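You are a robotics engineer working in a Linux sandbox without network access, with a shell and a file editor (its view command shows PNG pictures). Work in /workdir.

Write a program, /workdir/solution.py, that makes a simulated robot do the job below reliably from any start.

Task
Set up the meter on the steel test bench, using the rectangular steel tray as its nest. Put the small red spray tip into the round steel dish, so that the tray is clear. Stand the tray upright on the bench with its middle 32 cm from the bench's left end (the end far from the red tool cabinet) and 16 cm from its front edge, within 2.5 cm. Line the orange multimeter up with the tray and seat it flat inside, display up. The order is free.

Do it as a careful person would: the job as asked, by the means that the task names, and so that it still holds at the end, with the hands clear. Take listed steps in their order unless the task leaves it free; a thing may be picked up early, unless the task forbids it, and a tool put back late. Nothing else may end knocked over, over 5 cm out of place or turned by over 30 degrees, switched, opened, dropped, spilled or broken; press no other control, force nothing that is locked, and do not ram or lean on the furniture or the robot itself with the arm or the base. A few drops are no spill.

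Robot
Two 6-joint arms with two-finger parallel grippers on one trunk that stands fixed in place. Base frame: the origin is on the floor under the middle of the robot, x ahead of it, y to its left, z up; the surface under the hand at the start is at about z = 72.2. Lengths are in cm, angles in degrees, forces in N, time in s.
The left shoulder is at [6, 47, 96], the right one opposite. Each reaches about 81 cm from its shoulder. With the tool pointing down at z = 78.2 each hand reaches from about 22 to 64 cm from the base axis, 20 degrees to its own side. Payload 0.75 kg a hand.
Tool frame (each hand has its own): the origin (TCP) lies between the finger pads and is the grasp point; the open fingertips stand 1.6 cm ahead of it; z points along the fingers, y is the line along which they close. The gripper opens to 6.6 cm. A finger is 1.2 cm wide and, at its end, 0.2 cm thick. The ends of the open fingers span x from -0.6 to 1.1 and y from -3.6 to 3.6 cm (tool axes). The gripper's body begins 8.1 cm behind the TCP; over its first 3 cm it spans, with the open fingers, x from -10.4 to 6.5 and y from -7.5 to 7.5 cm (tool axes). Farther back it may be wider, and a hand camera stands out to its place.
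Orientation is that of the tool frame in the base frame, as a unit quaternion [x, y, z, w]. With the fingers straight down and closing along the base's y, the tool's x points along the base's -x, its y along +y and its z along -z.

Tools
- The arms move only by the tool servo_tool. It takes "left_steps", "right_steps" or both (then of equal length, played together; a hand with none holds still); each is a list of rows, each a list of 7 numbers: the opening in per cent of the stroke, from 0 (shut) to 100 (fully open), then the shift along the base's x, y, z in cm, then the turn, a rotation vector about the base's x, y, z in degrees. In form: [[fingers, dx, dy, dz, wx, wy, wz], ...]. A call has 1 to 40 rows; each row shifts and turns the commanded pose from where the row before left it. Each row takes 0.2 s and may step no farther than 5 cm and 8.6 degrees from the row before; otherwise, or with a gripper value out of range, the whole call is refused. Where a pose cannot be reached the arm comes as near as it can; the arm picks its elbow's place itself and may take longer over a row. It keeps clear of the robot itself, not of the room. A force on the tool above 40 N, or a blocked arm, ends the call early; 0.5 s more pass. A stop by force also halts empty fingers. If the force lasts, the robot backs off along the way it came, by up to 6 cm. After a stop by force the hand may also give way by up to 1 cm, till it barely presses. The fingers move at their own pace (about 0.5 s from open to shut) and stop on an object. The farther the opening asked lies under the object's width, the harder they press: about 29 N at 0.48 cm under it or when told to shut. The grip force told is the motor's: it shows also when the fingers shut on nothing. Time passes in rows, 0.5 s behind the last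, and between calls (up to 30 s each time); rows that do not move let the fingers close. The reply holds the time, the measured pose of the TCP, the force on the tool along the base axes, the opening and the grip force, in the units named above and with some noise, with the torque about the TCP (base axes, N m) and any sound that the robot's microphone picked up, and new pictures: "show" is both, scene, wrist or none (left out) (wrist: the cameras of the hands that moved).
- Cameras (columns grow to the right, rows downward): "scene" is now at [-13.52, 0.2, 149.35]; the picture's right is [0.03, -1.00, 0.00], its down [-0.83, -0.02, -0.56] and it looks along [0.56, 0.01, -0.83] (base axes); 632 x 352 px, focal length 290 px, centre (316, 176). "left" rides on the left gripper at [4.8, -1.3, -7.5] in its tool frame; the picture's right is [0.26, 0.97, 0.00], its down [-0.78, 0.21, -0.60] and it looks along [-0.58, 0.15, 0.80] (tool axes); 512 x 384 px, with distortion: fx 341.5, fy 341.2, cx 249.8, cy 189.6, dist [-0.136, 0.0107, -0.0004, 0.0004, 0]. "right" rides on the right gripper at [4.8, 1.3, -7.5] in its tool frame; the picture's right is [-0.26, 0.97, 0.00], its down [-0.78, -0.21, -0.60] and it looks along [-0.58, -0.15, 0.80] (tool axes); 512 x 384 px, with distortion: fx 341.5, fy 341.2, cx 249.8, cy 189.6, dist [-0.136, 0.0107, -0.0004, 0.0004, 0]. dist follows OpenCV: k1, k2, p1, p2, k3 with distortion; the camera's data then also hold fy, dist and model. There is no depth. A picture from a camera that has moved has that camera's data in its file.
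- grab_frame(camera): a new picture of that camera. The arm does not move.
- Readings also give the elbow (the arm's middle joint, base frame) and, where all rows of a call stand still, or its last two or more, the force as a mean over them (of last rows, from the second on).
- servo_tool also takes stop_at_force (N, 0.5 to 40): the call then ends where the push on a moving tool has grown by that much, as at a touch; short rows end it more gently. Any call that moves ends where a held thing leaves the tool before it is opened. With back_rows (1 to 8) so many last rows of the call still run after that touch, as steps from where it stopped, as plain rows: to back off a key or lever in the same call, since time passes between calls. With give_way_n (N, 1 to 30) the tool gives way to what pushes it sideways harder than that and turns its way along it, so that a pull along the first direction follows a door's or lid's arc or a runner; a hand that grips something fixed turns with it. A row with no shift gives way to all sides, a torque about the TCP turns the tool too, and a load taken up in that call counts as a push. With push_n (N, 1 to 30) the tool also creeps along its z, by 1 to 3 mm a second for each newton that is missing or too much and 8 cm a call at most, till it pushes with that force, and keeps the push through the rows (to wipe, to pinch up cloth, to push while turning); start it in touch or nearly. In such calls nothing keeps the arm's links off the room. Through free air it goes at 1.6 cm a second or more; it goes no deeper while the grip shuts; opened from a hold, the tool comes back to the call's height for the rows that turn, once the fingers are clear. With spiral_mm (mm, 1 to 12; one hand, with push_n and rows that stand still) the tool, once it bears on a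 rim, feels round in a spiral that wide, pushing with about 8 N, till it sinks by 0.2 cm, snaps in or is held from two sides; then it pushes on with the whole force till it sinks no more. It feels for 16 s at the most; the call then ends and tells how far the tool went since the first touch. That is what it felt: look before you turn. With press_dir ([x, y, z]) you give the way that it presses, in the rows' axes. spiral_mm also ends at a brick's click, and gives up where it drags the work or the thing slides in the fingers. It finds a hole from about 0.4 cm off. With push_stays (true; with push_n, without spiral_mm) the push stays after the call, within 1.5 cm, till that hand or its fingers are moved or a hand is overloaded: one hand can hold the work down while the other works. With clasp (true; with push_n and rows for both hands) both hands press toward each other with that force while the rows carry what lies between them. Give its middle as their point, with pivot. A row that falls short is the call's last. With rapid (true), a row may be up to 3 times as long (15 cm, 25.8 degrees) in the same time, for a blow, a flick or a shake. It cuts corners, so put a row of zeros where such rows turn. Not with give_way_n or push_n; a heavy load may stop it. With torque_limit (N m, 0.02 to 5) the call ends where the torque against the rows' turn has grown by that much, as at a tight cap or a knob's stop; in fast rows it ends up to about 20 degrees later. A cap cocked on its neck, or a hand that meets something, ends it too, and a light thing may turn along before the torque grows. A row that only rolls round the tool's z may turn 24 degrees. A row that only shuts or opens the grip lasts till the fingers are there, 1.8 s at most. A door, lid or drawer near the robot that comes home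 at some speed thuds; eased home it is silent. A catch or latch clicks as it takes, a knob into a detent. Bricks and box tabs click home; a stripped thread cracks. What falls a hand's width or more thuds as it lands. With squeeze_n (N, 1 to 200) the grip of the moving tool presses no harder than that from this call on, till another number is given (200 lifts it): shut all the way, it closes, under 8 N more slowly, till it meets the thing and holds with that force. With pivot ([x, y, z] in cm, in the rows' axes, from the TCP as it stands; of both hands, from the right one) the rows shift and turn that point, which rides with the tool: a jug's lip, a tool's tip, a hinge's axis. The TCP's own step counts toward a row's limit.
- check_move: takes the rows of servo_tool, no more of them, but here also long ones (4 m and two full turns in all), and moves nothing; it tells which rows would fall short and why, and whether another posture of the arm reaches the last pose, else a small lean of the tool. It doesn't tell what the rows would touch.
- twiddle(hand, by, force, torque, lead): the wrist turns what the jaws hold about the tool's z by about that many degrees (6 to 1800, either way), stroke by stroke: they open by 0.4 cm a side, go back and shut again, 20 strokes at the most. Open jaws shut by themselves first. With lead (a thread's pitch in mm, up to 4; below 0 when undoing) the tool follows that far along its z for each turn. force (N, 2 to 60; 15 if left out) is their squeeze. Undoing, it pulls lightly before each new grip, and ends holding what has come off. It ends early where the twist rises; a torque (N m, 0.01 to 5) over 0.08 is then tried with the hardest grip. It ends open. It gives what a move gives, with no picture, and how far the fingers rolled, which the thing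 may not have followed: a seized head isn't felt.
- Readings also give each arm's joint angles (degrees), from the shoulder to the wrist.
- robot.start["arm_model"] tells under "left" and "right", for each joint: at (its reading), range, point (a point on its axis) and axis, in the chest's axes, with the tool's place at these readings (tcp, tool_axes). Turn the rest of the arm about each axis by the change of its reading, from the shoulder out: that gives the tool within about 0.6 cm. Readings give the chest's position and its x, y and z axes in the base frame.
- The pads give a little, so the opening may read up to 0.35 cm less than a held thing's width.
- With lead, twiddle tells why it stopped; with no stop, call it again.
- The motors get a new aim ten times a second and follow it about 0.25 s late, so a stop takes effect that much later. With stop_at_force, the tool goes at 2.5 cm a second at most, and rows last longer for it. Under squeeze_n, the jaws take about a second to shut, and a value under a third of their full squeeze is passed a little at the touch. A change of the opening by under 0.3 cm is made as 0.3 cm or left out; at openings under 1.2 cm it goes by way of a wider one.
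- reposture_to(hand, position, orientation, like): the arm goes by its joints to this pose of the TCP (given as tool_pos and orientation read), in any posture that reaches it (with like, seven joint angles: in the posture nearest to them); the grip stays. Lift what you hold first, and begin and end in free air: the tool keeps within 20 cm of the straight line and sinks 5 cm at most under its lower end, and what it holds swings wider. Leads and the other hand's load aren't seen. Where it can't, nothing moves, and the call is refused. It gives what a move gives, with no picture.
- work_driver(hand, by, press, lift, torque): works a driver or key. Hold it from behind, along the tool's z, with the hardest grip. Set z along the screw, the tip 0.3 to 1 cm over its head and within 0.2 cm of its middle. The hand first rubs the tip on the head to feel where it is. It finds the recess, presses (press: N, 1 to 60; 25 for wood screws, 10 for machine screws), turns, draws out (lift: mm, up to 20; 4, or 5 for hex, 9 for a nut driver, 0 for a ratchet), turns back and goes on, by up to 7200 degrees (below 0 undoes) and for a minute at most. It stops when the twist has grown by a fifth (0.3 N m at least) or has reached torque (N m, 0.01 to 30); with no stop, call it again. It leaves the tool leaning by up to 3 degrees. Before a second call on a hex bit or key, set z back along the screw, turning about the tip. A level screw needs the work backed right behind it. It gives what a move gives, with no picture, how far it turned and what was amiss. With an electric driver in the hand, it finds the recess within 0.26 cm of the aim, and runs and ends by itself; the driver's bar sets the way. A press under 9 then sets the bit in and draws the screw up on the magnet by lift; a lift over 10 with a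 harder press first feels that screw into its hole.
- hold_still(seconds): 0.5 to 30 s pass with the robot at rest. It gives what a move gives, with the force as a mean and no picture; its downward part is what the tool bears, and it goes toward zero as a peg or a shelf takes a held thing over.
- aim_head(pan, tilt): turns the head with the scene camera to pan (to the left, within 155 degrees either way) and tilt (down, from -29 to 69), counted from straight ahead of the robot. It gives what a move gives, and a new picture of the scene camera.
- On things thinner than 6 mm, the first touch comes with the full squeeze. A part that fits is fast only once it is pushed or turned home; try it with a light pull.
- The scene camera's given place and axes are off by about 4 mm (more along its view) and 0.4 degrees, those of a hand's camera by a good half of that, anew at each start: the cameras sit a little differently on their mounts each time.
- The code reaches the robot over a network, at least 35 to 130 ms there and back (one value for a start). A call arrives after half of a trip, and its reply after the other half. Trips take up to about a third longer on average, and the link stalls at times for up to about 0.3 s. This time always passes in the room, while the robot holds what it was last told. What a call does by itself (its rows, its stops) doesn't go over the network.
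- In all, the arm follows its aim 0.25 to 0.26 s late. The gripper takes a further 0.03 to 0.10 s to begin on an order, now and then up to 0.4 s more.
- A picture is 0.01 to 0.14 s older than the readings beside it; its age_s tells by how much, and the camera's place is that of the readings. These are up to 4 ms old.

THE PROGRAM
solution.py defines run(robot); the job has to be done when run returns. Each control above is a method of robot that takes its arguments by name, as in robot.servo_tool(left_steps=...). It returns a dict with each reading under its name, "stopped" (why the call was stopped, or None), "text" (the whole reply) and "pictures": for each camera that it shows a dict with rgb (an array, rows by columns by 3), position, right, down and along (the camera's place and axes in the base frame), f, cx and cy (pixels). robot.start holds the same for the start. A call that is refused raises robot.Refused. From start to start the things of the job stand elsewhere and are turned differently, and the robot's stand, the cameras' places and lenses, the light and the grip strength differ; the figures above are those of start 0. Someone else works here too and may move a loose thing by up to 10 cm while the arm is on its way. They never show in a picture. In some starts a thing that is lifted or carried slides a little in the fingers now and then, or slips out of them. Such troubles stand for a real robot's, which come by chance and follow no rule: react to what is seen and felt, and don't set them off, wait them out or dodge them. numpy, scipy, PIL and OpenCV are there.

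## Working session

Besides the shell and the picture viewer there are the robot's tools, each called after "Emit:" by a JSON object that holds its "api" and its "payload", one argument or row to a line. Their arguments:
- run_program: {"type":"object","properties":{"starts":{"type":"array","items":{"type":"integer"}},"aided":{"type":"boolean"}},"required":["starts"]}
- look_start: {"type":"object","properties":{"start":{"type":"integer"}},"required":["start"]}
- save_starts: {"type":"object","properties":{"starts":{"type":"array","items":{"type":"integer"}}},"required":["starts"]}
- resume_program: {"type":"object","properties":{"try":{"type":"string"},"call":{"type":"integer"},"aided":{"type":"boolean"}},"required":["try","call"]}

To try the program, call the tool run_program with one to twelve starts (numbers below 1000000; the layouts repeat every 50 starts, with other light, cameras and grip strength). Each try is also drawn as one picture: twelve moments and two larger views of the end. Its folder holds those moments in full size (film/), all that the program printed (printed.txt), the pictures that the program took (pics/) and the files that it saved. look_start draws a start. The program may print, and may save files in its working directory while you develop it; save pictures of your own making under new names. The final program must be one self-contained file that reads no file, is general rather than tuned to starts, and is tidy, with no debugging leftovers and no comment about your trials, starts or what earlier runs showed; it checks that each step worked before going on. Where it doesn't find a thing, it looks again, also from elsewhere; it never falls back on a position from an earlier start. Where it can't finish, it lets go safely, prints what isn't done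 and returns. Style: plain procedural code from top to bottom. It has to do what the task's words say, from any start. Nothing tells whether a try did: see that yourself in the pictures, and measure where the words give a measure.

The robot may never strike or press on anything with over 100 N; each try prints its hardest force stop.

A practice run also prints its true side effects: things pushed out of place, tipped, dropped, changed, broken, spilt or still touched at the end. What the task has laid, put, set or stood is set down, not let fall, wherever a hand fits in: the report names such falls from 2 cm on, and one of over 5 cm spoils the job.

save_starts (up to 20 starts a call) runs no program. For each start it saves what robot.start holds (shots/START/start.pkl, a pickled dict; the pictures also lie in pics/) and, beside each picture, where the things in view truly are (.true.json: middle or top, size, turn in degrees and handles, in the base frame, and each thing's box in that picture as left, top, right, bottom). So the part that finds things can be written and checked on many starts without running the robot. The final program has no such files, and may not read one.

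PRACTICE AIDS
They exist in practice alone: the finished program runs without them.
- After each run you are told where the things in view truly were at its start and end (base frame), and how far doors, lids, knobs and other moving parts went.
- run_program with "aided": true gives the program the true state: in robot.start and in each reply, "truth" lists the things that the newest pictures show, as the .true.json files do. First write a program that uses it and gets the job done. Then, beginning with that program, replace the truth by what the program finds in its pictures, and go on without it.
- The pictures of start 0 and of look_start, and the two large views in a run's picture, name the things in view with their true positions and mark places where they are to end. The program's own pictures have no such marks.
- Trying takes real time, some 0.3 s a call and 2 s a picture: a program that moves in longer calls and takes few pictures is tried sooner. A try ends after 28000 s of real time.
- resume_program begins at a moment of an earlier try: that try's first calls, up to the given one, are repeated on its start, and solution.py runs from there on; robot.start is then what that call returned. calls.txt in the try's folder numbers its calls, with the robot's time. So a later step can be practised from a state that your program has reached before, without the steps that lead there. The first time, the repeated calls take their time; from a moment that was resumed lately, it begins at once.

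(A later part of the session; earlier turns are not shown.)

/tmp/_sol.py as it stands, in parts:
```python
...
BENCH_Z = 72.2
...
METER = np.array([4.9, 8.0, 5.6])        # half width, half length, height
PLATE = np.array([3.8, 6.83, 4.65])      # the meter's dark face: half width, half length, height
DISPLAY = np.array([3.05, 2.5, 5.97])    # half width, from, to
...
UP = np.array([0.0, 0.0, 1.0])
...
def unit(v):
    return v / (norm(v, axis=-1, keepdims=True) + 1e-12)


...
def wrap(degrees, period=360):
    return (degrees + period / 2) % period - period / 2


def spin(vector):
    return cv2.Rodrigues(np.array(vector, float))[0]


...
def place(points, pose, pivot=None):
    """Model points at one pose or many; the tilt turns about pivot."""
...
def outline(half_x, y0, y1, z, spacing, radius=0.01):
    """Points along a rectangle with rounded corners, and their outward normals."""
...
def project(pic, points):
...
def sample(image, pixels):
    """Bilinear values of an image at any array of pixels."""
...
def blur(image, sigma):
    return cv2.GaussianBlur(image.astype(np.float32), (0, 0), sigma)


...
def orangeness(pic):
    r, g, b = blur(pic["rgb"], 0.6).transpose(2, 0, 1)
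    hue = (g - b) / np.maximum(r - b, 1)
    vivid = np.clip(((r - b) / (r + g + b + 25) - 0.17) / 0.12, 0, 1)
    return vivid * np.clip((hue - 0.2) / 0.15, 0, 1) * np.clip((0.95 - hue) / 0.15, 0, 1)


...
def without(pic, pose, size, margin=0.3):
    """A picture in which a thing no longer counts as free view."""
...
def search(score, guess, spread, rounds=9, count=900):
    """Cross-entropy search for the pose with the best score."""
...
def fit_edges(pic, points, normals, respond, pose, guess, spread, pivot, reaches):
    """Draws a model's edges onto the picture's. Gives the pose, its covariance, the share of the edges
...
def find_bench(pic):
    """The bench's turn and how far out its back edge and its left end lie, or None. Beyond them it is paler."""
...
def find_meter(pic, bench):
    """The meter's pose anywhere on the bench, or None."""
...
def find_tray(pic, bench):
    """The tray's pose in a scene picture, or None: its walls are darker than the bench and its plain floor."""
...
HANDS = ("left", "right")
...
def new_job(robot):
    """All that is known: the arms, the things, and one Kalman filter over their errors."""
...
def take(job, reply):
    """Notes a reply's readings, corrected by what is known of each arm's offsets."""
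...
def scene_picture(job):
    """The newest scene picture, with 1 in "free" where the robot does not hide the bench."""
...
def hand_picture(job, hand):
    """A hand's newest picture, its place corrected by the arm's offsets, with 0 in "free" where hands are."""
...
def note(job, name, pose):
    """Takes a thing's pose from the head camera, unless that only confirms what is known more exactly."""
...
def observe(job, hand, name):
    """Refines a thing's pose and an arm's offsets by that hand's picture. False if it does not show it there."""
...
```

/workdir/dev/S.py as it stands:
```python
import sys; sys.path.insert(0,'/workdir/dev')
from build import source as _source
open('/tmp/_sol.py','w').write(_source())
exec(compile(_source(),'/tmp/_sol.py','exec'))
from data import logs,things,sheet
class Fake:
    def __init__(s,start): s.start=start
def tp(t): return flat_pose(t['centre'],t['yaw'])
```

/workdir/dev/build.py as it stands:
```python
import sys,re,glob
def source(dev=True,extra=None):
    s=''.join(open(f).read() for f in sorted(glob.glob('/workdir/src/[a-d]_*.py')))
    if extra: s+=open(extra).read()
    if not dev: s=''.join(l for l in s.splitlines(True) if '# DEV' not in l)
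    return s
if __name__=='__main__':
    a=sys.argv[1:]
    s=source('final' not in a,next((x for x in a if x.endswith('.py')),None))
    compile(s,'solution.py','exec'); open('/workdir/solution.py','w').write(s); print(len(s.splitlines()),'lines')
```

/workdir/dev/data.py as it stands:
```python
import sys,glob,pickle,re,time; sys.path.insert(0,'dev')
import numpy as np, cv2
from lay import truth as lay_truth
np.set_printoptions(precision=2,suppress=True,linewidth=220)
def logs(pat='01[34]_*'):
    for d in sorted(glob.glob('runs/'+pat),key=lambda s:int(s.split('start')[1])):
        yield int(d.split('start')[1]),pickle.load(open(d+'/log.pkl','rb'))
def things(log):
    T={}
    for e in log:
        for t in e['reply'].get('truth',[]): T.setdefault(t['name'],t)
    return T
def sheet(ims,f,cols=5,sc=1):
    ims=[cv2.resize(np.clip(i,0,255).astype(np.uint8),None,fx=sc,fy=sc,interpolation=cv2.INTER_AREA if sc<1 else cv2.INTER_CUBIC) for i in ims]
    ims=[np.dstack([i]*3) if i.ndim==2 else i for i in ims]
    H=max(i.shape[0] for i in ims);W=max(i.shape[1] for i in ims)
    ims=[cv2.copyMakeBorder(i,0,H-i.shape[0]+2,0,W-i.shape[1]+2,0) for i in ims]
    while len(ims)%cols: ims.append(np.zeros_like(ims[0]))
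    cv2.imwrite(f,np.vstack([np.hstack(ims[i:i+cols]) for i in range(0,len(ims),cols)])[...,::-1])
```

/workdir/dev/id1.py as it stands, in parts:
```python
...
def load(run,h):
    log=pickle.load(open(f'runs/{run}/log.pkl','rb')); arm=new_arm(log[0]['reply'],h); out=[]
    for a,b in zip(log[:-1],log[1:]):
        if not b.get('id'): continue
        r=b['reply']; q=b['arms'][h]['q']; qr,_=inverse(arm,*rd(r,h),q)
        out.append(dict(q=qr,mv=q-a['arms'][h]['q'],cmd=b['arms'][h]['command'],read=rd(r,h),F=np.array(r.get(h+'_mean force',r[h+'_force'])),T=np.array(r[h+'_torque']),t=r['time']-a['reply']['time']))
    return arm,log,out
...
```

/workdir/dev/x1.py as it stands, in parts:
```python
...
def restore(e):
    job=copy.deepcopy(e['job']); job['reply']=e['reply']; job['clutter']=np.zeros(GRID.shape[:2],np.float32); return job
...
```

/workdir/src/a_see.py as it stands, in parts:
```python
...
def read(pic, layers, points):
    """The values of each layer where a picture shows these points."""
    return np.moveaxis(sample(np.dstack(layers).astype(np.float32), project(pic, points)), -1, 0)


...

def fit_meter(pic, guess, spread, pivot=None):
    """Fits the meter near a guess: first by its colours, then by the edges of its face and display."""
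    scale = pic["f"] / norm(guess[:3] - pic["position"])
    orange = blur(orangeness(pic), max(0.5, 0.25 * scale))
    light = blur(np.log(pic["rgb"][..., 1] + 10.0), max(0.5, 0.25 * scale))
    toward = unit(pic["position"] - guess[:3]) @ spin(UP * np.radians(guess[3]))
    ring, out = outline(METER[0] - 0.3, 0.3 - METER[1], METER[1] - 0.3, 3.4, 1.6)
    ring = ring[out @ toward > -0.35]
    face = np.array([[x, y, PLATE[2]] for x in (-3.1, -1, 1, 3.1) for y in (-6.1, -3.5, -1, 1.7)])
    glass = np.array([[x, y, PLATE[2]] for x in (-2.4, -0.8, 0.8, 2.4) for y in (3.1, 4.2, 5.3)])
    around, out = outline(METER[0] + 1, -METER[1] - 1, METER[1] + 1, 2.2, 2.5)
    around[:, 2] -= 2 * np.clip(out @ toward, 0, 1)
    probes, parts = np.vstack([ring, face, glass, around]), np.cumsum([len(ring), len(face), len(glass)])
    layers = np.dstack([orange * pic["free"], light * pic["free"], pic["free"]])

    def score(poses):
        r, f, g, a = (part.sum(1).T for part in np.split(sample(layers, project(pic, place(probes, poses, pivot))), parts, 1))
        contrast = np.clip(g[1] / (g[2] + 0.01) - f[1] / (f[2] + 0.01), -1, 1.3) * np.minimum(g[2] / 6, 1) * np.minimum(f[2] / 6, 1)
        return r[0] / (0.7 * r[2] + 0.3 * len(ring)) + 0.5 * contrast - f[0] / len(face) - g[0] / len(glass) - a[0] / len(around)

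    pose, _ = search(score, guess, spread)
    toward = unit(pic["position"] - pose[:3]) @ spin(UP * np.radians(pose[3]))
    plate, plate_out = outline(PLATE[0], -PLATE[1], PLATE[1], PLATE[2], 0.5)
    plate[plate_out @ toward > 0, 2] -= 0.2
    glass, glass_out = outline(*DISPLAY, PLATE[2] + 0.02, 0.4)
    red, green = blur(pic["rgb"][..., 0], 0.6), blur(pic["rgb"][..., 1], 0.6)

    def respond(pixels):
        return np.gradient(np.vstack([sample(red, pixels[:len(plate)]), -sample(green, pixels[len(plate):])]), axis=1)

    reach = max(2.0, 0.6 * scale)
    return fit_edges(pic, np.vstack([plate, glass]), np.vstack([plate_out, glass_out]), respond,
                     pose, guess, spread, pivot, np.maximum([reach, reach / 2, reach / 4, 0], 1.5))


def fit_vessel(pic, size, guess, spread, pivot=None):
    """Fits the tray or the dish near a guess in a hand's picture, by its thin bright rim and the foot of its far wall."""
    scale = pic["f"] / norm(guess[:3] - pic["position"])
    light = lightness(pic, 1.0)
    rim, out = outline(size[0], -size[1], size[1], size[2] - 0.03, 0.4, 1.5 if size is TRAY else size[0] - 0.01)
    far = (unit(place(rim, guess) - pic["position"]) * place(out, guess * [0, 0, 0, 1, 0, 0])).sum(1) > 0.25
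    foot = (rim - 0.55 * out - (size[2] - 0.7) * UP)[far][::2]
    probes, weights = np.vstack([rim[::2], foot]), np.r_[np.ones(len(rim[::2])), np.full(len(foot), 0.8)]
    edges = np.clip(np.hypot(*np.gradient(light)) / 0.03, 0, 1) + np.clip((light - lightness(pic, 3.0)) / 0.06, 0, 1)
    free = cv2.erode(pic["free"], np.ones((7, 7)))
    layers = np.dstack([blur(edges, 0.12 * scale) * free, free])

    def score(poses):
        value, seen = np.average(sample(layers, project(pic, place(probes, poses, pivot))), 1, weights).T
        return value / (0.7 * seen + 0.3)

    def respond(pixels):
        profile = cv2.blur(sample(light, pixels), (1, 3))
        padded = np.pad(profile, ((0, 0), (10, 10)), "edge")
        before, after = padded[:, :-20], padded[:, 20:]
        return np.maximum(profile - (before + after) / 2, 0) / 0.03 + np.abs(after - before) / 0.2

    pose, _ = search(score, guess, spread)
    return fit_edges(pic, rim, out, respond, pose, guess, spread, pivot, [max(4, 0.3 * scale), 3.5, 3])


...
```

View /workdir/viz/m.png

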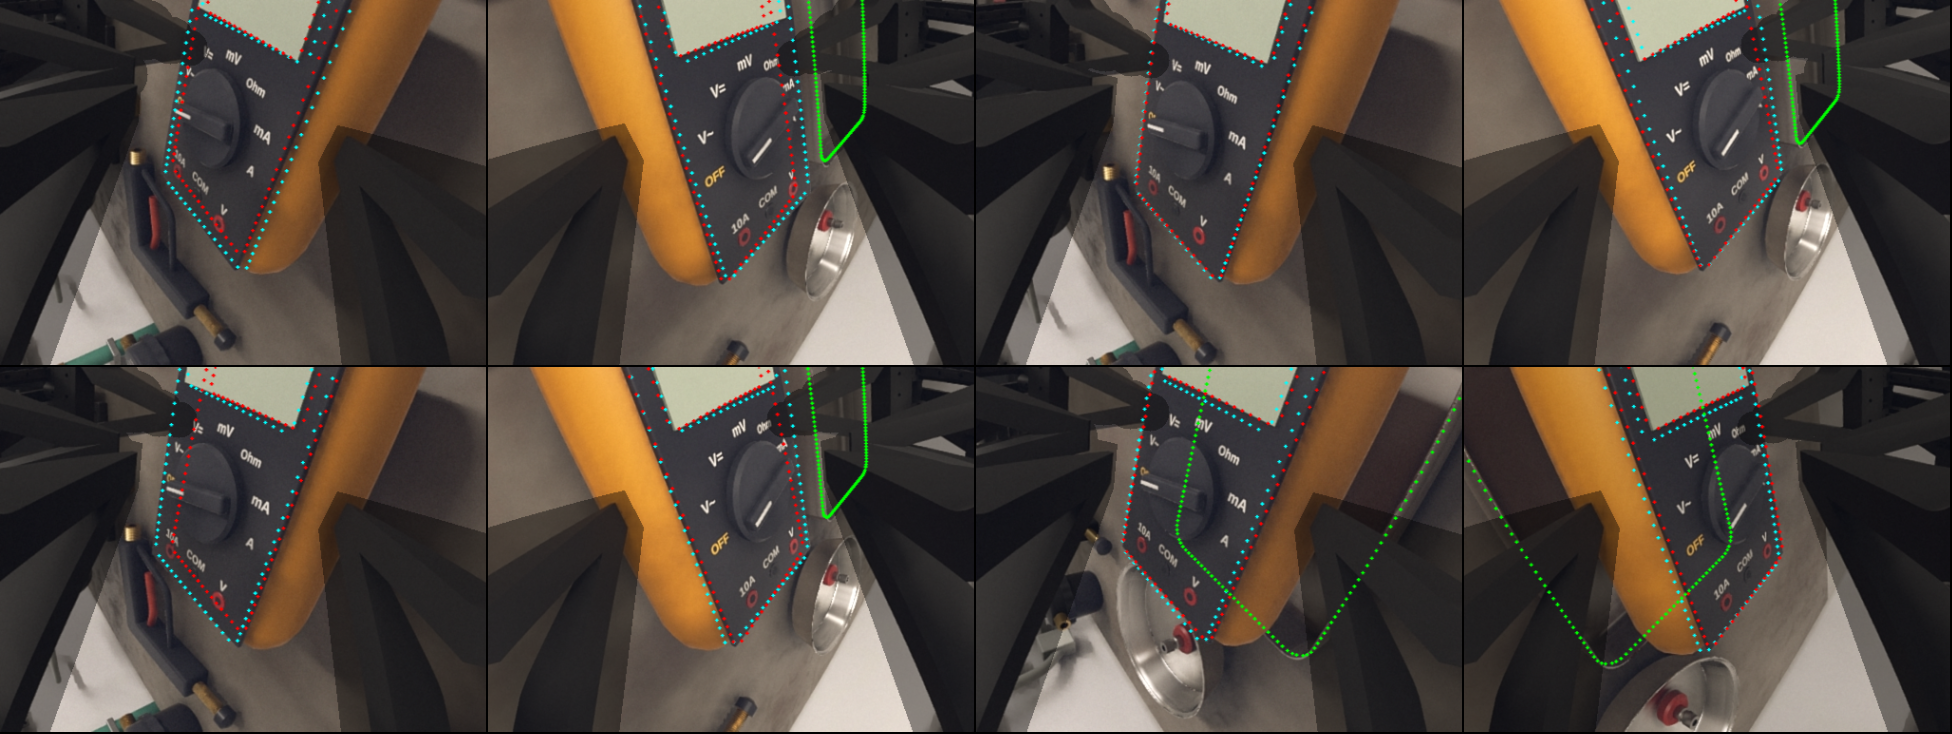

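```bash
cd /workdir; cat > dev/x2.py <<'E'
from x1 import *
import S
log=pickle.load(open('runs/017_start13/log.pkl','rb'))
def fit2(pic, guess, spread, pivot=None, EW=1.0, ES=0.2, R0=0.6, both=True):
    scale = pic["f"] / norm(guess[:3] - pic["position"])
    orange = blur(orangeness(pic), max(0.5, 0.25 * scale))
    light = blur(np.log(pic["rgb"][..., 1] + 10.0), max(0.5, 0.25 * scale))
    eye = (pic["position"] - guess[:3]) @ spin(UP * np.radians(guess[3]))
    ring, out = outline(METER[0] - 0.3, 0.3 - METER[1], METER[1] - 0.3, 3.4, 1.6)
    ring = ring[(out * unit(eye - ring)).sum(1) > -0.35]
    face = np.array([[x, y, PLATE[2]] for x in (-3.1, -1, 1, 3.1) for y in (-6.1, -3.5, -1, 1.7)])
    glass = np.array([[x, y, PLATE[2]] for x in (-2.4, -0.8, 0.8, 2.4) for y in (3.1, 4.2, 5.3)])
    around, out = outline(METER[0] + 1, -METER[1] - 1, METER[1] + 1, 2.2, 2.5)
    around[:, 2] -= 2 * np.clip(out @ unit(eye), 0, 1)
    plate, plate_out = outline(PLATE[0], -PLATE[1], PLATE[1], PLATE[2], 0.5)
    plate[(plate_out * (eye - plate)).sum(1) > 0, 2] -= 0.2
    gl, glass_out = outline(*DISPLAY, PLATE[2] + 0.02, 0.4)
    edges, normals = np.vstack([plate, gl]), np.vstack([plate_out, -glass_out])
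    gap = max(ES * 1.3, 1.0 / scale)
    bright, dark = (edges + gap * normals)[::3], (edges - gap * normals)[::3]
    probes, parts = np.vstack([ring, face, glass, around]), np.cumsum([len(ring), len(face), len(glass)])
    layers = np.dstack([orange * pic["free"], light * pic["free"], pic["free"]])
    sharp = np.dstack([blur(np.log(pic["rgb"][..., 0] + 10.0), max(0.5, ES * 0.5* scale)), pic["free"]])
    def score(poses):
        r, f, g, a = (part.sum(1).T for part in np.split(sample(layers, project(pic, place(probes, poses, pivot))), parts, 1))
        contrast = np.clip(g[1] / (g[2] + 0.01) - f[1] / (f[2] + 0.01), -1, 1.3) * np.minimum(g[2] / 6, 1) * np.minimum(f[2] / 6, 1)
        v = r[0] / (0.7 * r[2] + 0.3 * len(ring)) + 0.5 * contrast - f[0] / len(face) - g[0] / len(glass) - a[0] / len(around)
        if EW:
            b, d = (sample(sharp, project(pic, place(x, poses, pivot))) for x in (bright, dark))
            seen = (b[..., 1] * d[..., 1]) > 0.99
            v = v + EW * (np.clip((b[..., 0] - d[..., 0]) / 0.5, -1, 1) * seen).sum(1) / (0.7 * seen.sum(1) + 0.3 * len(bright))
        return v
    pose, _ = search(score, guess, spread)
    red, green = blur(pic["rgb"][..., 0], 0.6), blur(pic["rgb"][..., 1], 0.6)
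    def respond(pixels):
        return np.gradient(np.vstack([sample(red, pixels[:len(plate)]), -sample(green, pixels[len(plate):])]), axis=1)
    reach = max(2.0, R0 * scale)
    fits=[fit_edges(pic, edges, np.vstack([plate_out, glass_out]), respond, p, guess, spread, pivot, np.maximum([reach, reach / 2, reach / 4, 0], 1.5)) for p in ([pose,guess] if both else [pose])]
    return max(fits,key=lambda f:f['found'])
cases=[]
for i in (33,49,64,71,28,43):
    job=restore(log[i])
    for hand in HANDS:
        pic=hand_picture(job,hand); g=job['meter'].copy(); g[2]=BENCH_Z+(4.3 if i not in (28,43) else 0)
        if i==71: g[:2]=job['tray'][:2]
        f=fit2(pic,g,np.array([1,1,1,4,6,6.])); print(i,hand,f['pose'],round(f['found'],2))
        cases.append((pic,f['pose']))
for kw in (dict(EW=0,both=False),dict(EW=0),dict(EW=1,both=False),dict(EW=2,both=False),dict(EW=1,ES=0.35,both=False),dict(EW=2,ES=0.35,both=False)):
    rng=np.random.default_rng(1); ok=[]; t=time.time()
    for pic,ref in cases:
        for k in range(4):
            g=ref+rng.normal(size=6)*[0.6,0.4,0.6,2,3,6]
            f=fit2(pic,g,np.array([1,1,1,4,6,8.]),**kw); ok.append((f['found']>0.8 and norm(f['pose'][:3]-ref[:3])<0.3, f['found']>0.7 and norm(f['pose'][:3]-ref[:3])>0.3))
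    print(kw,np.mean(ok,0),(time.time()-t)/len(ok))
E
python3 dev/x2.py
```

```text
33 left [ 31.36 -12.18  76.62  87.87   1.53  -0.65] 0.9
33 right [ 31.3  -12.16  76.64  87.66   1.85  -0.52] 0.82
49 left [ 31.42 -12.11  76.33  89.41   0.06  -0.92] 0.87
49 right [ 31.36 -12.12  76.37  89.37   0.13  -0.71] 0.78
64 left [ 31.43 -12.28  76.46  89.14  -2.14  -1.79] 0.84
64 right [ 31.39 -12.24  76.46  89.16  -1.93  -1.67] 0.74
71 left [36.65 10.7  76.37 87.04 -3.36 -2.5 ] 0.94
71 right [36.53 10.83 76.62 87.2  -3.03 -2.35] 0.93
28 left [ 31.47 -12.13  72.21  78.34  -0.26  -0.06] 0.98
28 right [ 31.47 -12.09  72.22  78.25   0.12  -0.14] 0.88
43 left [ 31.4  -12.25  72.26  89.65  -0.16  -0.23] 0.95
43 right [ 31.46 -12.21  72.23  89.63   0.07   0.07] 0.94
{'EW': 0, 'both': False} [0.69 0.  ] 0.10521125793457031
{'EW': 0} [0.73 0.  ] 0.11172887186209361
{'EW': 1, 'both': False} [0.75 0.  ] 0.19159314036369324
{'EW': 2, 'both': False} [0.81 0.  ] 0.19649373988310495
{'EW': 1, 'ES': 0.35, 'both': False} [0.81 0.  ] 0.1955206741889318
{'EW': 2, 'ES': 0.35, 'both': False} [0.81 0.  ] 0.19600344200929007
```

```bash
cd /workdir; python3 - <<'E'
import re
s=open('src/a_see.py').read()
a=s.index('def fit_meter('); b=s.index('def fit_vessel(')
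new='''def fit_meter(pic, guess, spread, pivot=None):
    """Fits the meter near a guess: first by its colours, then by the edges of its face and display."""
    scale = pic["f"] / norm(guess[:3] - pic["position"])
    eye = (pic["position"] - guess[:3]) @ spin(UP * np.radians(guess[3]))
    plate, plate_out = outline(PLATE[0], -PLATE[1], PLATE[1], PLATE[2], 0.5)
    plate[(plate_out * (eye - plate)).sum(1) > 0, 2] -= 0.2
    window, window_out = outline(*DISPLAY, PLATE[2] + 0.02, 0.4)
    edges, brighter = np.vstack([plate, window]), np.vstack([plate_out, -window_out])
    ring, out = outline(METER[0] - 0.3, 0.3 - METER[1], METER[1] - 0.3, 3.4, 1.6)
    ring = ring[(out * unit(eye - ring)).sum(1) > -0.35]
    face = np.array([[x, y, PLATE[2]] for x in (-3.1, -1, 1, 3.1) for y in (-6.1, -3.5, -1, 1.7)])
    glass = np.array([[x, y, PLATE[2]] for x in (-2.4, -0.8, 0.8, 2.4) for y in (3.1, 4.2, 5.3)])
    around, out = outline(METER[0] + 1, -METER[1] - 1, METER[1] + 1, 2.2, 2.5)
    around[:, 2] -= 2 * np.clip(out @ unit(eye), 0, 1)
    groups = [ring, face, glass, around, (edges + 0.4 * brighter)[::3], (edges - 0.4 * brighter)[::3]]
    probes, parts = np.vstack(groups), np.cumsum([len(group) for group in groups[:-1]])
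    logs = blur(np.log(pic["rgb"] + 10.0), max(0.5, 0.17 * scale))
    layers = np.dstack([blur(orangeness(pic), max(0.5, 0.25 * scale)), logs[..., 1], np.ones_like(pic["free"]), logs[..., 0]])
    layers *= pic["free"][..., None]

    def score(poses):
        *patches, bright, dark = np.split(sample(layers, project(pic, place(probes, poses, pivot))), parts, 1)
        r, f, g, a = (patch.sum(1).T for patch in patches)
        contrast = np.clip(g[1] / (g[2] + 0.01) - f[1] / (f[2] + 0.01), -1, 1.3) * np.minimum(g[2] / 6, 1) * np.minimum(f[2] / 6, 1)
        seen = bright[..., 2] * dark[..., 2] > 0.99
        steps = (np.clip(2 * (bright - dark)[..., 3], -1, 1) * seen).mean(1) / (0.7 * seen.mean(1) + 0.3)
        return r[0] / (0.7 * r[2] + 0.3 * len(ring)) + 0.5 * contrast + 2 * steps - f[0] / len(face) - g[0] / len(glass) - a[0] / len(around)

    red, green = blur(pic["rgb"][..., 0], 0.6), blur(pic["rgb"][..., 1], 0.6)

    def respond(pixels):
        return np.gradient(np.vstack([sample(red, pixels[:len(plate)]), sample(green, pixels[len(plate):])]), axis=1)

    reach = max(2.0, 0.6 * scale)
    return fit_edges(pic, edges, brighter, respond, search(score, guess, spread)[0], guess, spread, pivot,
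                     np.maximum([reach, reach / 2, reach / 4, 0], 1.5))


'''
open('src/a_see.py','w').write(s[:a]+new+s[b:])
E
cat > dev/x3.py <<'E'
from x1 import *
log=pickle.load(open('runs/017_start13/log.pkl','rb'))
cases=[]
for i in (33,49,64,71,28,43):
    job=restore(log[i])
    for hand in HANDS:
        pic=hand_picture(job,hand); g=job['meter'].copy(); g[2]=BENCH_Z+(4.3 if i not in (28,43) else 0)
        if i==71: g[:2]=job['tray'][:2]
        f=fit_meter(pic,g,np.array([1,1,1,4,6,6.])); print(i,hand,f['pose'],round(f['found'],2))
        cases.append((pic,f['pose']))
rng=np.random.default_rng(1); ok=[]; t=time.time()
for pic,ref in cases:
    for k in range(6):
        g=ref+rng.normal(size=6)*[0.6,0.4,0.6,2,3,6]
        f=fit_meter(pic,g,np.array([1,1,1,4,6,8.])); ok.append((f['found']>0.65 and norm(f['pose'][:3]-ref[:3])<0.3, f['found']>0.65 and norm(f['pose'][:3]-ref[:3])>0.3))
print(np.mean(ok,0),(time.time()-t)/len(ok))
E
python3 dev/x3.py; cat dev/w1.py
```

```text
33 left [ 31.36 -12.18  76.63  87.86   1.53  -0.65] 0.9
33 right [ 31.3  -12.16  76.64  87.66   1.85  -0.51] 0.82
49 left [ 31.42 -12.11  76.34  89.41   0.05  -0.92] 0.87
49 right [ 31.36 -12.12  76.37  89.38   0.13  -0.71] 0.78
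64 left [ 31.44 -12.29  76.46  89.14  -2.14  -1.8 ] 0.84
64 right [ 31.39 -12.24  76.46  89.16  -1.93  -1.68] 0.74
71 left [36.65 10.7  76.37 87.05 -3.36 -2.5 ] 0.94
71 right [36.53 10.83 76.62 87.19 -3.03 -2.36] 0.93
28 left [ 31.47 -12.13  72.21  78.34  -0.26  -0.06] 0.98
28 right [ 31.47 -12.09  72.22  78.26   0.12  -0.13] 0.88
43 left [ 31.4  -12.25  72.26  89.65  -0.16  -0.23] 0.95
43 right [ 31.46 -12.21  72.23  89.64   0.06   0.08] 0.94
[0.99 0.  ] 0.195954336060418
from S import *
for i,log in logs():
    T=things(log); job=new_job(Fake(log[0]['reply'])); take(job,log[2]['reply'])
    t0=time.process_time()
    pic=scene_picture(job); b=find_bench(pic); goal=np.array(T['the steel test bench']['top'][:2])-5
    print('=====',i,b,goal+[41.5,32])
    m=find_meter(pic,b); p2=without(pic,m,METER); tr=find_tray(p2,b); d=find_dish(p2,b); tip=find_tip(p2,b); c=clutter_heights(pic)
    print('  err meter',(m-tp(T['orange multimeter']))[:4],'tray',(tr-tp(T['steel drip tray']))[:4],'dish',d[:2]-T['steel parts dish']['centre'][:2],'tip',None if tip is None else tip-T['red spray tip']['centre'][:2],'t',round(time.process_time()-t0,1))
    job['bench']=b; note(job,'meter',m); note(job,'tray',tr)
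    take(job,log[3]['reply'])
    for h in HANDS: observe(job,h,'meter')
    take(job,log[5]['reply']); observe(job,'left','tray')
    tip=find_tip(without(hand_picture(job,'left'),job['meter'],METER),b); print('  tip rel tray',tip-job['tray'][:2], 'tray err',(job['tray']-tp(T['steel drip tray']))[:4],'meter err',(job['meter']-tp(T['orange multimeter']))[:4])
    if 'left' in log[6]['reply']['pictures'] and len(log)>7:
        take(job,log[6]['reply']); observe(job,'left','tray')
        pic=without(without(hand_picture(job,'left'),job['meter'],METER),job['tray'],TRAY,0.6)
        print('  FRONT',find_front(pic,b),'true',goal[0]-16)
        take(job,log[7]['reply']); observe(job,'left','tray')
        tip=find_tip(without(hand_picture(job,'left'),job['meter'],METER),b); print('  tip rel tray',None if tip is None else tip-job['tray'][:2])
```

```bash
cd /workdir; cat > dev/w1.py <<'E'
from S import *
import io,contextlib
for i,log in logs():
    T=things(log); job=new_job(Fake(log[0]['reply'])); take(job,log[2]['reply'])
    t0=time.process_time()
    with contextlib.redirect_stdout(io.StringIO()):
        pic=scene_picture(job); b=find_bench(pic)
        m=find_meter(pic,b); p2=without(pic,m,METER); tr=find_tray(p2,b)
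    print('=====',i,'err meter',wrap(m-tp(T['orange multimeter']))[:4],'t',round(time.process_time()-t0,1))
    job['bench']=b; note(job,'meter',m); note(job,'tray',tr)
    take(job,log[3]['reply'])
    for h in HANDS: observe(job,h,'meter')
E
python3 dev/w1.py | cut -c1-130
```

```text
===== 0 err meter [ 0.38  0.14 -0.    0.08] t 2.2
   observe left meter [ 1.    0.69 -0.27  2.94  2.92  0.36] view 1.00 found 0.88 chi 3.7 [0.23 0.16 0.41 0.43 0.52 1.18]
   observe right meter [-0.31  0.19 -0.43  1.41 -0.62 -0.95] view 1.00 found 0.93 chi 0.5 [0.15 0.11 0.54 0.58 0.88 0.88]
===== 1 err meter [ 0.47  0.72 -0.   -0.2 ] t 1.8
   observe left meter [-0.45 -1.12 -0.29 -1.42  0.86  0.91] view 0.95 found 0.98 chi 2.2 [0.12 0.14 0.56 0.64 1.01 0.66]
   observe right meter [-1.13  0.05 -0.17  3.58 -1.24 -1.51] view 0.91 found 1.00 chi 2.3 [0.12 0.18 0.54 0.77 0.75 1.  ]
===== 2 err meter [ 0.64  0.82 -0.    0.06] t 2.2
   observe left meter [-1.36 -1.11 -0.62 -5.35  3.36  0.19] view 1.00 found 0.88 chi 7.7 [0.29 0.17 0.31 0.38 0.89 1.  ]
   observe right meter [ 1.04 -2.52  0.07 -8.25  3.39  5.43] view 1.00 found 0.87 chi 14.8 [0.17 0.17 0.29 0.77 0.85 0.59]
===== 3 err meter [ 0.13  0.05 -0.   -0.05] t 2.1
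   observe left meter [-1.4  -1.43 -0.61 -3.5   3.55 -4.46] view 0.97 found 0.98 chi 10.0 [0.17 0.12 0.53 0.73 1.   0.65]
   observe right meter [-0.29  0.31 -0.78  3.14 -0.3   0.76] view 1.00 found 0.95 chi 2.9 [0.19 0.16 0.48 0.45 0.56 1.17]
===== 4 err meter [-0.04  0.45 -0.   -0.23] t 2.1
   observe left meter [ 0.05 -0.7  -0.37 -2.37  1.76 -0.82] view 1.00 found 0.92 chi 2.6 [0.17 0.13 0.45 0.75 0.97 0.57]
   observe right meter [ 0.49 -0.41 -0.26  0.06 -0.25  1.11] view 1.00 found 0.96 chi 0.9 [0.21 0.22 0.38 0.4  0.6  1.22]
===== 6 err meter [ 0.34 -0.3  -0.   -0.18] t 2.0
   observe left meter [-1.   -0.47 -0.02 -1.16  0.4  -1.51] view 0.95 found 1.00 chi 1.1 [0.16 0.12 0.48 0.71 0.93 0.6 ]
   observe right meter [-0.42  0.7  -0.56  1.74  0.37  0.01] view 1.00 found 0.95 chi 1.1 [0.23 0.21 0.33 0.39 0.68 1.15]
===== 7 err meter [ 0.01  0.49 -0.   -0.98] t 2.1
   observe left meter [ 0.07 -0.81 -0.33  0.05  2.03 -0.28] view 1.00 found 0.88 chi 3.4 [0.28 0.18 0.33 0.37 0.49 1.28]
   observe right meter [-0.51 -0.61  0.04  2.81 -0.12  1.87] view 0.95 found 0.98 chi 4.8 [0.15 0.12 0.45 0.68 0.93 0.62]
===== 9 err meter [ 0.95 -0.03 -0.    0.15] t 2.0
   observe left meter [-1.22 -0.06 -0.59 -0.5   1.05 -1.96] view 0.96 found 0.97 chi 2.7 [0.21 0.15 0.33 0.78 0.83 0.67]
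   observe right meter [-1.58  0.25 -0.52  2.94 -0.9   0.68] view 1.00 found 0.96 chi 2.1 [0.23 0.24 0.27 0.36 1.06 0.85]
===== 13 err meter [ 0.45  0.4  -0.    0.64] t 2.1
   observe left meter [ 0.45  0.18  0.06  1.8  -1.18  2.86] view 0.95 found 0.91 chi 2.3 [0.11 0.14 0.51 0.72 0.91 0.74]
   observe right meter [ 0.53 -1.3  -0.17 -3.88  0.55  1.6 ] view 1.00 found 1.00 chi 2.1 [0.13 0.15 0.38 0.67 0.6  0.82]
===== 17 err meter [ 0.61 -0.14  0.    0.15] t 2.1
   observe left meter [ 0.52 -0.04 -0.38  3.68 -3.07  1.3 ] view 1.00 found 0.90 chi 3.6 [0.26 0.14 0.41 0.41 0.57 1.3 ]
   observe right meter [-1.78  0.57  0.02  4.83 -2.84 -1.12] view 0.97 found 1.00 chi 3.8 [0.15 0.11 0.51 0.61 0.81 0.86]
===== 19 err meter [-0.06 -0.08 -0.    0.11] t 2.0
   observe left meter [-0.28 -1.12 -0.48 -0.31 -2.05 -2.39] view 1.00 found 0.92 chi 2.4 [0.3  0.17 0.31 0.4  0.58 1.34]
   observe right meter [-0.54  1.35  0.    3.04 -1.81 -3.37] view 0.96 found 0.96 chi 5.0 [0.16 0.11 0.43 0.69 0.82 0.63]
===== 20 err meter [ 0.95  0.13  0.   -0.55] t 2.0
   observe left meter [-1.76 -0.68 -0.38 -1.85  0.61 -2.9 ] view 0.90 found 0.96 chi 3.2 [0.23 0.18 0.61 1.13 0.93 1.2 ]
   observe right meter [-1.06  0.52 -0.23  0.91  1.11 -1.12] view 0.92 found 0.98 chi 1.4 [0.14 0.15 0.64 0.86 0.99 1.03]
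===== 22 err meter [-0.75  0.02 -0.    0.58] t 2.2
   observe left meter [-0.21 -0.4  -0.74 -3.51  0.74 -1.3 ] view 0.97 found 0.92 chi 2.3 [0.24 0.19 0.49 0.44 1.23 0.79]
   observe right meter [ 1.71 -0.69 -0.36 -4.31  2.52  1.83] view 0.98 found 0.95 chi 3.9 [0.19 0.17 0.26 0.77 0.77 0.64]
===== 26 err meter [-0.02  0.48 -0.    0.28] t 2.0
   observe left meter [ 0.56 -0.64 -0.26  0.64 -0.2   1.96] view 1.00 found 0.84 chi 2.0 [0.21 0.15 0.46 0.45 0.58 1.17]
   observe right meter [ 0.54 -1.21 -0.17 -1.08  0.14  2.44] view 1.00 found 0.97 chi 2.9 [0.14 0.13 0.46 0.69 0.88 0.73]
```

```bash
cd /workdir; sed 's/np.float64//g; s/array//g' runs/017_start26/printed.txt | sed "s/('y tip'.*('meter'/('meter'/; s/, (' dish.*//" | cut -c1-220 | head -120
```

```text
   #1 ('l', ([0.03, 0.1 , 0.05]), ([-0., 88.,  8.]), 14) ('r', ([ 0.13, -0.17, -0.05]), ([ 0., 92., 18.]), 14)
   meter [ 33.18 -17.63  72.2    3.47   0.     0.  ] 1.0 1.0
   tray [36.63 13.46 72.2  91.4   0.   -0.  ] 0.5281174802120454
   dish [57.03 -8.07] 0.5316667
   tip [37.  13.5] 4.7214646
== t 4.4 [] {'goal': ([36.61,  5.86, 72.2 , 89.  ,  0.  ,  0.  ]), 'meter': ([ 33.18, -17.63,  72.2 ,   3.47,   0.  ,   0.  ]), 'tray': ([36.63, 13.46, 72.2 , 91.4 ,  0.  , -0.  ]), 'dish': ([57.03, -8.07, 72.2 ,  3.54, 
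   slide {'name': 'meter', 'spot': (270, 0.0), 'end': ([ 36.7 , -15.14,  72.8 ,  69.  ,   0.  ,   0.  ]), 'cost': (2.220089537068752), 'effort': (0.7113138429574853), 'left': ([308.47,  38.  ]), 'right': ([488.47,  38.  
   #3 ('l', ([0.11, 0.  , 0.13]), ([-2., 46.,  5.]), 5) ('r', ([-0.09,  0.07,  0.31]), ([-0., 63.,  5.]), 14)
   observe left meter [ 0.63 -0.48 -0.1   0.74  0.14  1.68] view 1.00 found 0.88 chi 1.8 [0.12 0.17 0.44 0.51 0.55 0.98]
   observe right meter [ 0.42 -1.18 -0.14 -1.19  0.19  2.42] view 0.97 found 0.98 chi 2.6 [0.2  0.35 0.32 0.62 1.26 0.87]
   #4 ('l', ([-0.14,  0.01,  0.04]), ([-20.,  24., 120.]), 8) ('r', ([-0.03, -0.01,  0.08]), ([ 39.,  67., -46.]), 8)
   observe left meter [-0.48  0.53  0.58  0.06 -0.11  0.28] view 0.32 found 0.81 chi 2.5 [0.71 0.38 0.59 1.2  2.85 4.68]
   observe right meter [ 0.06  0.02 -0.04  0.07  0.94 -0.07] view 0.82 found 0.93 chi 1.1 [0.15 0.05 0.14 0.34 0.43 1.03]
   #5 ('l', ([-0.04, -0.07,  0.05]), ([-23.,  22., 125.]), 20) ('r', ([0.21, 0.02, 0.14]), ([ 43.,  61., -50.]), 14)
   observe left meter [-0.1   0.03  0.4  -0.04  1.13  1.05] view 0.41 found 0.89 chi 1.9 [0.3  0.12 0.27 0.9  2.44 3.69]
   observe right meter [-0.03  0.02 -0.    0.45  0.29  0.41] view 0.55 found 0.88 chi 0.8 [0.07 0.06 0.1  0.37 0.39 1.01]
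   #6 ('l', ([-0.18,  0.02, -0.01]), ([-23.,  23., 125.]), 23) ('r', ([ 0.02, -0.11,  0.01]), ([ 44.,  59., -51.]), 10)
Stopped: stopped in row 3 (left hand): the force on the tool passed its limit at 40 N (the readings are from after the stop); the commanded pose is now the measured one
   clasp width 16.89 expected 16.64 [  0.     0.03   3.19 -90.11  -0.    -0.  ]
   #8 ('l', ([-0.01, -0.08,  0.57]), ([-23.,  23., 123.]), 26) ('r', ([ 0.08, -0.  ,  0.22]), ([ 44.,  60., -50.]), 18)
   #9 ('l', ([0.07, 0.03, 0.48]), ([-20.,  25., 119.]), 24) ('r', ([-0.04,  0.05,  0.19]), ([ 39.,  68., -45.]), 16)
== done False
   #10 ('l', ([0.01, 0.08, 0.5 ]), ([ 1., 88.,  8.]), 9) ('r', ([-0.11,  0.02,  0.17]), ([ 1., 93., 16.]), 10)
   meter [ 33.25 -17.73  72.2    3.74   0.     0.  ] 1.0 1.0
   tray [36.64 13.48 72.2  91.21 -0.    0.  ] 0.5547303556538854
   dish [57.03 -8.21] 0.5347408
   tip [37.  13.5] 4.7151337
== t 28.6 [] {'goal': ([36.61,  5.86, 72.2 , 89.  ,  0.  ,  0.  ]), 'meter': ([ 33.32, -17.78,  72.2 ,   3.39,   0.  ,   0.  ]), 'tray': ([36.63, 13.46, 72.2 , 91.4 ,  0.  , -0.  ]), 'dish': ([57.03, -8.21, 72.2 ,  3.47,
   slide {'name': 'meter', 'spot': (270, 0.0), 'end': ([ 36.7 , -15.14,  72.8 ,  69.  ,   0.  ,   0.  ]), 'cost': (2.2074659533035748), 'effort': (0.6938191252053054), 'left': ([308.39,  38.  ]), 'right': ([488.39,  38. 
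   #12 ('l', ([ 0.1 , -0.45,  0.46]), ([ 0., 47.,  3.]), 8) ('r', ([0.06, 0.02, 0.09]), ([ 1., 64.,  4.]), 11)
   observe left meter [ 0.22 -0.21 -0.13  0.3  -0.14  0.18] view 1.00 found 0.88 chi 2.0 [0.11 0.16 0.4  0.48 0.51 0.9 ]
   observe right meter [ 0.21 -0.24  0.09  0.3   0.33  0.35] view 0.98 found 0.95 chi 1.3 [0.2  0.31 0.32 0.61 1.13 0.84]
   #13 ('l', ([-0.08,  0.27, -0.01]), ([-19.,  25., 120.]), 7) ('r', ([-0.05, -0.07, -0.08]), ([ 40.,  68., -47.]), 7)
   observe left meter [-0.19  0.06  0.34  0.03 -0.39  0.22] view 0.35 found 0.80 chi 0.5 [0.65 0.36 0.57 1.03 2.58 4.03]
   observe right meter [ 0.1  -0.07 -0.1   0.03  0.31 -0.12] view 0.88 found 0.91 chi 0.9 [0.15 0.05 0.14 0.3  0.44 1.  ]
   #14 ('l', ([-0.13,  0.07, -0.01]), ([-22.,  23., 123.]), 18) ('r', ([ 0.15,  0.04, -0.06]), ([ 43.,  62., -50.]), 14)
   observe left meter [ 0.03 -0.07  0.2   0.03  1.12  0.9 ] view 0.42 found 0.89 chi 1.2 [0.3  0.12 0.26 0.79 2.28 3.44]
   observe right meter [ 0.   -0.02  0.02  0.45  0.19  0.38] view 0.57 found 0.92 chi 0.7 [0.07 0.06 0.1  0.36 0.39 1.01]
   #15 ('l', ([-0.06,  0.01,  0.11]), ([-23.,  23., 125.]), 21) ('r', ([ 0.02, -0.01,  0.06]), ([ 44.,  59., -52.]), 13)
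Stopped: stopped in row 3 (left hand): the force on the tool passed its limit at 40 N (the readings are from after the stop); the commanded pose is now the measured one
   clasp width 16.96 expected 16.64 [ -0.03  -0.01   3.24 -89.48   0.     0.  ]
   #17 ('l', ([ 0.03, -0.14,  0.45]), ([-23.,  23., 124.]), 26) ('r', ([ 0.15, -0.  ,  0.23]), ([ 44.,  60., -50.]), 18)
   #18 ('l', ([ 0.09, -0.13,  0.38]), ([-19.,  25., 119.]), 22) ('r', ([-0.02, -0.01,  0.19]), ([ 39.,  69., -46.]), 16)
== done False
   #19 ('l', ([ 0.17, -0.08,  0.49]), ([ 2., 88.,  8.]), 10) ('r', ([-0.06,  0.05,  0.12]), ([ 1., 93., 16.]), 9)
   meter [ 33.29 -17.85  72.2    4.1    0.     0.  ] 1.0 1.0
   tray [36.62 13.45 72.2  90.97 -0.   -0.  ] 0.5448797510896077
   dish [57.03 -8.13] 0.5221502
   tip [37.  13.5] 4.7099566
== t 52.9 [] {'goal': ([36.61,  5.86, 72.2 , 89.  ,  0.  ,  0.  ]), 'meter': ([ 33.35, -17.8 ,  72.2 ,   3.4 ,   0.  ,   0.  ]), 'tray': ([36.63, 13.46, 72.2 , 91.4 ,  0.  , -0.  ]), 'dish': ([57.03, -8.13, 72.2 ,  3.08,
   slide {'name': 'meter', 'spot': (270, 0.0), 'end': ([ 36.7 , -15.14,  72.8 ,  69.  ,   0.  ,   0.  ]), 'cost': (2.20610813321012), 'effort': (0.6919219927192286), 'left': ([308.4,  38. ]), 'right': ([488.4,  38. ])}
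   #21 ('l', ([-0.1 , -0.16,  0.33]), ([ 0., 47.,  4.]), 7) ('r', ([0.14, 0.16, 0.02]), ([ 1., 65.,  4.]), 13)
   observe left meter [ 0.14 -0.2  -0.15  0.47 -0.03  0.01] view 1.00 found 0.88 chi 1.8 [0.11 0.16 0.39 0.48 0.52 0.93]
   observe right meter [ 0.15 -0.19  0.04  0.49  0.22  0.36] view 0.99 found 0.99 chi 1.0 [0.2  0.31 0.32 0.61 1.15 0.84]
   #22 ('l', ([-0.04,  0.02,  0.03]), ([-18.,  25., 120.]), 7) ('r', ([-0.05, -0.04,  0.06]), ([ 39.,  68., -47.]), 8)
   observe left meter [-0.17  0.09  0.32  0.21 -0.3   0.22] view 0.32 found 0.81 chi 0.4 [0.62 0.36 0.59 1.09 2.53 3.88]
   observe right meter [ 0.09 -0.08 -0.09  0.16  0.27 -0.15] view 0.87 found 0.92 chi 1.0 [0.15 0.05 0.14 0.3  0.44 1.  ]
   #23 ('l', ([-0.16, -0.03,  0.05]), ([-22.,  23., 124.]), 20) ('r', ([0.15, 0.1 , 0.09]), ([ 43.,  62., -51.]), 13)
   observe left meter [ 0.01 -0.12  0.15  0.16  0.96  0.91] view 0.41 found 0.92 chi 1.7 [0.29 0.12 0.25 0.8  2.21 3.37]
   observe right meter [ 0.01 -0.03  0.05  0.59  0.16  0.43] view 0.56 found 0.89 chi 1.1 [0.07 0.06 0.1  0.37 0.39 0.98]
   #24 ('l', ([-0.09,  0.03,  0.15]), ([-23.,  23., 125.]), 21) ('r', ([0.14, 0.16, 0.13]), ([ 44.,  60., -52.]), 14)
   #25 ('l', ([ 0.18, -0.04, -0.28]), ([-21.,  25., 123.]), 37) ('r', ([-0.24,  0.18, -0.02]), ([ 45.,  60., -51.]), 20)
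   clasp width 16.95 expected 16.64 [  0.03  -0.07   3.26 -88.82   0.     0.  ]
   #26 ('l', ([ 0.19, -0.07,  0.5 ]), ([-21.,  24., 123.]), 30) ('r', ([-0.1 , -0.21, -0.11]), ([ 44.,  61., -49.]), 18)
   carry [-0.04  0.15 -0.19  0.9   0.    0.  ] width 16.90 [('meter', [33.5, -18.4, 75.4], 7.0, 3)
   #27 ('l', ([0.22, 0.29, 0.33]), ([-23.,  23., 126.]), 31) ('r', ([-0.04, -0.14, -0.27]), ([ 43.,  63., -47.]), 20)
   carry [-0.08 -0.07 -0.04  1.1   0.    0.  ] width 16.58 [('meter', [34.0, -17.9, 75.4], 19.0, 3)
   #28 ('l', ([ 0.04, -0.13,  0.38]), ([-25.,  24., 129.]), 34) ('r', ([ 0.29, -0.35, -0.02]), ([ 42.,  65., -45.]), 18)
   carry [-0.16  0.26 -0.18 -0.56  0.    0.  ] width 16.28 [('meter', [34.4, -17.1, 75.3], 29.0, 2)
   #29 ('l', ([ 0.06,  0.1 , -0.34]), ([-26.,  25., 131.]), 27) ('r', ([ 0.33, -0.1 ,  0.06]), ([ 41.,  67., -43.]), 18)
   carry [-0.2  -0.01  0.14 -0.28  0.    0.  ] width 15.94 [('meter', [34.9, -16.9, 75.6], 40.0, 5)
Stopped: stopped in row 5 (left hand): the force on the tool passed its limit at 40 N (the readings are from after the stop); the commanded pose is now the measured one
   carry [-0.29 -0.38  0.19 -3.91  0.    0.  ] width 15.97 [('meter', [35.3, -16.8, 75.0], 47.0, 0)
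   #31 ('l', ([-0.17, -0.42,  0.59]), ([-26.,  25., 132.]), 23) ('r', ([0.38, 0.17, 0.2 ]), ([ 40.,  69., -41.]), 13)
   #32 ('l', ([-0.24, -0.35,  0.52]), ([-25.,  28., 131.]), 23) ('r', ([0.33, 0.08, 0.16]), ([ 37.,  78., -37.]), 11)
== done False
   #33 ('l', ([-0.06, -0.35,  0.52]), ([ 2., 88.,  8.]), 9) ('r', ([ 0.01,  0.15, -0.37]), ([ 1., 94., 15.]), 9)
   meter [ 35.39 -16.26  72.2   47.23   0.     0.  ] 1.0 1.0
   tray [36.62 13.47 72.2  91.32  0.   -0.  ] 0.5585000548281398
   dish [57.03 -8.14] 0.5288688
   tip [37.  13.5] 4.688732
== t 85.8 [] {'goal': ([36.61,  5.86, 72.2 , 89.  ,  0.  ,  0.  ]), 'meter': ([ 35.28, -16.36,  72.2 ,  43.54,   0.  ,   0.  ]), 'tray': ([36.63, 13.46, 72.2 , 91.4 ,  0.  , -0.  ]), 'dish': ([57.03, -8.14, 72.2 ,  4.19,
   slide {'name': 'meter', 'spot': (270, 0.0), 'end': ([ 36.7 , -15.14,  72.8 ,  79.  ,   0.  ,   0.  ]), 'cost': (1.9447477529024688), 'effort': (0.8071080981252798), 'left': ([313.54,  38.  ]), 'right': ([508.54,  38. 
   #35 ('l', ([-0.25, -0.4 ,  0.46]), ([ 0., 46.,  4.]), 5) ('r', ([ 0.01,  0.15, -0.07]), ([ 1., 65.,  2.]), 14)
   observe left meter [ 0.28  0.06 -0.21  2.44  0.01 -0.18] view 1.00 found 0.88 chi 15.6 [0.2  0.14 0.26 0.38 0.93 0.71]
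   observe right meter [ 0.09  0.01 -0.1   2.78  0.25  0.1 ] view 1.00 found 1.00 chi 17.3 [0.27 0.24 0.26 0.56 0.78 1.03]
   #36 ('l', ([-0.23, -0.22,  0.27]), ([-30.,  30., 141.]), 8) ('r', ([ 0.21,  0.09, -0.21]), ([ 30.,  89., -49.]), 5)
   observe left meter [ 0.19 -0.06  0.01  2.15  0.27 -0.64] view 0.68 found 0.85 chi 11.9 [0.1  0.13 0.18 0.41 0.88 0.87]
   observe right meter [0.21 0.3  0.03 1.93 0.13 0.57] view 0.84 found 0.93 chi 19.1 [0.12 0.12 0.2  0.27 1.1  0.66]
   #37 ('l', ([-0.35, -0.25,  0.22]), ([-32.,  29., 143.]), 20) ('r', ([ 0.09,  0.14, -0.05]), ([ 31.,  82., -50.]), 8)
   observe left meter [-0.22 -0.1   0.22  0.71  0.57  0.46] view 0.57 found 0.81 chi 2.5 [0.14 0.09 0.17 0.94 1.26 0.9 ]
   observe right meter [ 0.05  0.14  0.04  1.3  -0.45  0.63] view 0.62 found 0.94 chi 8.5 [0.06 0.04 0.16 0.23 1.1  0.52]
   #38 ('l', ([-0.23, -0.17,  0.19]), ([-33.,  28., 143.]), 21) ('r', ([0.01, 0.18, 0.03]), ([ 32.,  80., -51.]), 7)
   #39 ('l', ([-0.32, -0.24, -0.21]), ([-31.,  29., 141.]), 26) ('r', ([-0.24,  0.05,  0.1 ]), ([ 33.,  79., -51.]), 26)
   clasp width 16.31 expected 16.15 [  0.32   0.04   3.16 -90.86   0.     0.  ]
   #40 ('l', ([-0.01, -0.03,  0.44]), ([-30.,  29., 140.]), 31) ('r', ([0.14, 0.12, 0.22]), ([ 32.,  81., -50.]), 18)
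   carry [-0.09 -0.05 -0.33 -0.78  0.    0.  ] width 16.32 [('meter', [35.3, -16.9, 75.3], 47.0, 2)
   #41 ('l', ([ 0.11,  0.25, -0.99]), ([-30.,  30., 141.]), 39) ('r', ([ 0.12,  0.  , -0.12]), ([ 32.,  83., -48.]), 19)
   carry [-0.13 -0.15  0.55  0.86  0.    0.  ] width 16.17 [('meter', [35.7, -16.7, 75.8], 59.0, 7)
   #42 ('l', ([ 0.16,  0.04, -0.22]), ([-29.,  32., 140.]), 38) ('r', ([ 0.05, -0.15, -0.19]), ([ 33.,  86., -46.]), 18)
   carry [-0.11  0.06  0.2   1.07  0.    0.  ] width 16.18 [('meter', [36.3, -16.1, 75.6], 72.0, 6)
   #43 ('l', ([ 0.06, -0.01, -0.17]), ([-26.,  35., 137.]), 38) ('r', ([0.05, 0.01, 0.  ]), ([ 33.,  88., -43.]), 17)
   carry [-0.05  0.02  0.09  0.23  0.    0.  ] width 16.25 [(' tray', [37.0, 13.3, 73.9], -90.0, 0), ('meter', [36.8, -15.7, 75.5], 83.0, 5)
   #44 ('l', ([ 0.06,  0.1 , -0.19]), ([-28.,  34., 138.]), 14) ('r', ([ 0.04, -0.06, -0.05]), ([ 33.,  88., -43.]), 16)
   carry [-0.03 -0.01  0.12  0.71  0.    0.  ] width 16.24 [(' tray', [37.0, 13.3, 73.9], -90.0, 0), ('meter', [36.8, -15.8, 75.0], 84.0, 0)
   #45 ('l', ([-0.09, -0.34,  0.63]), ([-29.,  33., 140.]), 30) ('r', ([ 0.34,  0.27, -0.26]), ([ 33.,  89., -43.]), 9)
   #46 ('l', ([-0.2 , -0.41,  0.63]), ([-28.,  37., 140.]), 26) ('r', ([0.3 , 0.25, 0.23]), ([ 32.,  99., -38.]), 26)
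== done True
   #47 ('l', ([ 0.07, -0.18,  0.53]), ([ 1., 88., 10.]), 10) ('r', ([ 0.08, -0.09, -0.28]), ([ 1., 93., 15.]), 13)
   meter [ 36.82 -15.12  72.2   84.44   0.     0.  ] 1.0 1.0
   tray [36.62 13.44 72.2  91.4   0.    0.  ] 0.5578184742809695
   dish [57.03 -8.15] 0.5346367
   tip [37.  13.5] 4.628887
== t 117.6 [] {'goal': ([36.61,  5.86, 72.2 , 89.  ,  0.  ,  0.  ]), 'meter': ([ 36.82, -15.12,  72.2 ,  84.44,   0.  ,   0.  ]), 'tray': ([36.63, 13.46, 72.2 , 91.4 ,  0.  , -0.  ]), 'dish': ([57.03, -8.15, 72.2 ,  3.84
   plan_tray left (0, 0, -90, 0) 0.0
   #49 ('l', ([-0.11, -0.26,  0.51]), ([ 1., 63.,  6.]), 11)
   observe left tray [ 0.22  0.64 -0.39 -3.59 -0.9  -0.01] view 0.78 found 0.99 chi 7.1 [0.11 0.21 0.26 0.29 0.8  0.5 ]
   #50 ('l', ([-0.25,  0.01,  0.34]), ([ 2., 48., 40.]), 6)
   observe left tray [-0.1   0.26 -0.1  -0.02  0.15  0.27] view 0.29 found 1.00 chi 2.6 [1.08 0.19 0.93 0.61 1.34 3.35]
   #51 ('l', ([-0.1 , -0.18,  0.33]), ([ 1., 42., 41.]), 8)
```

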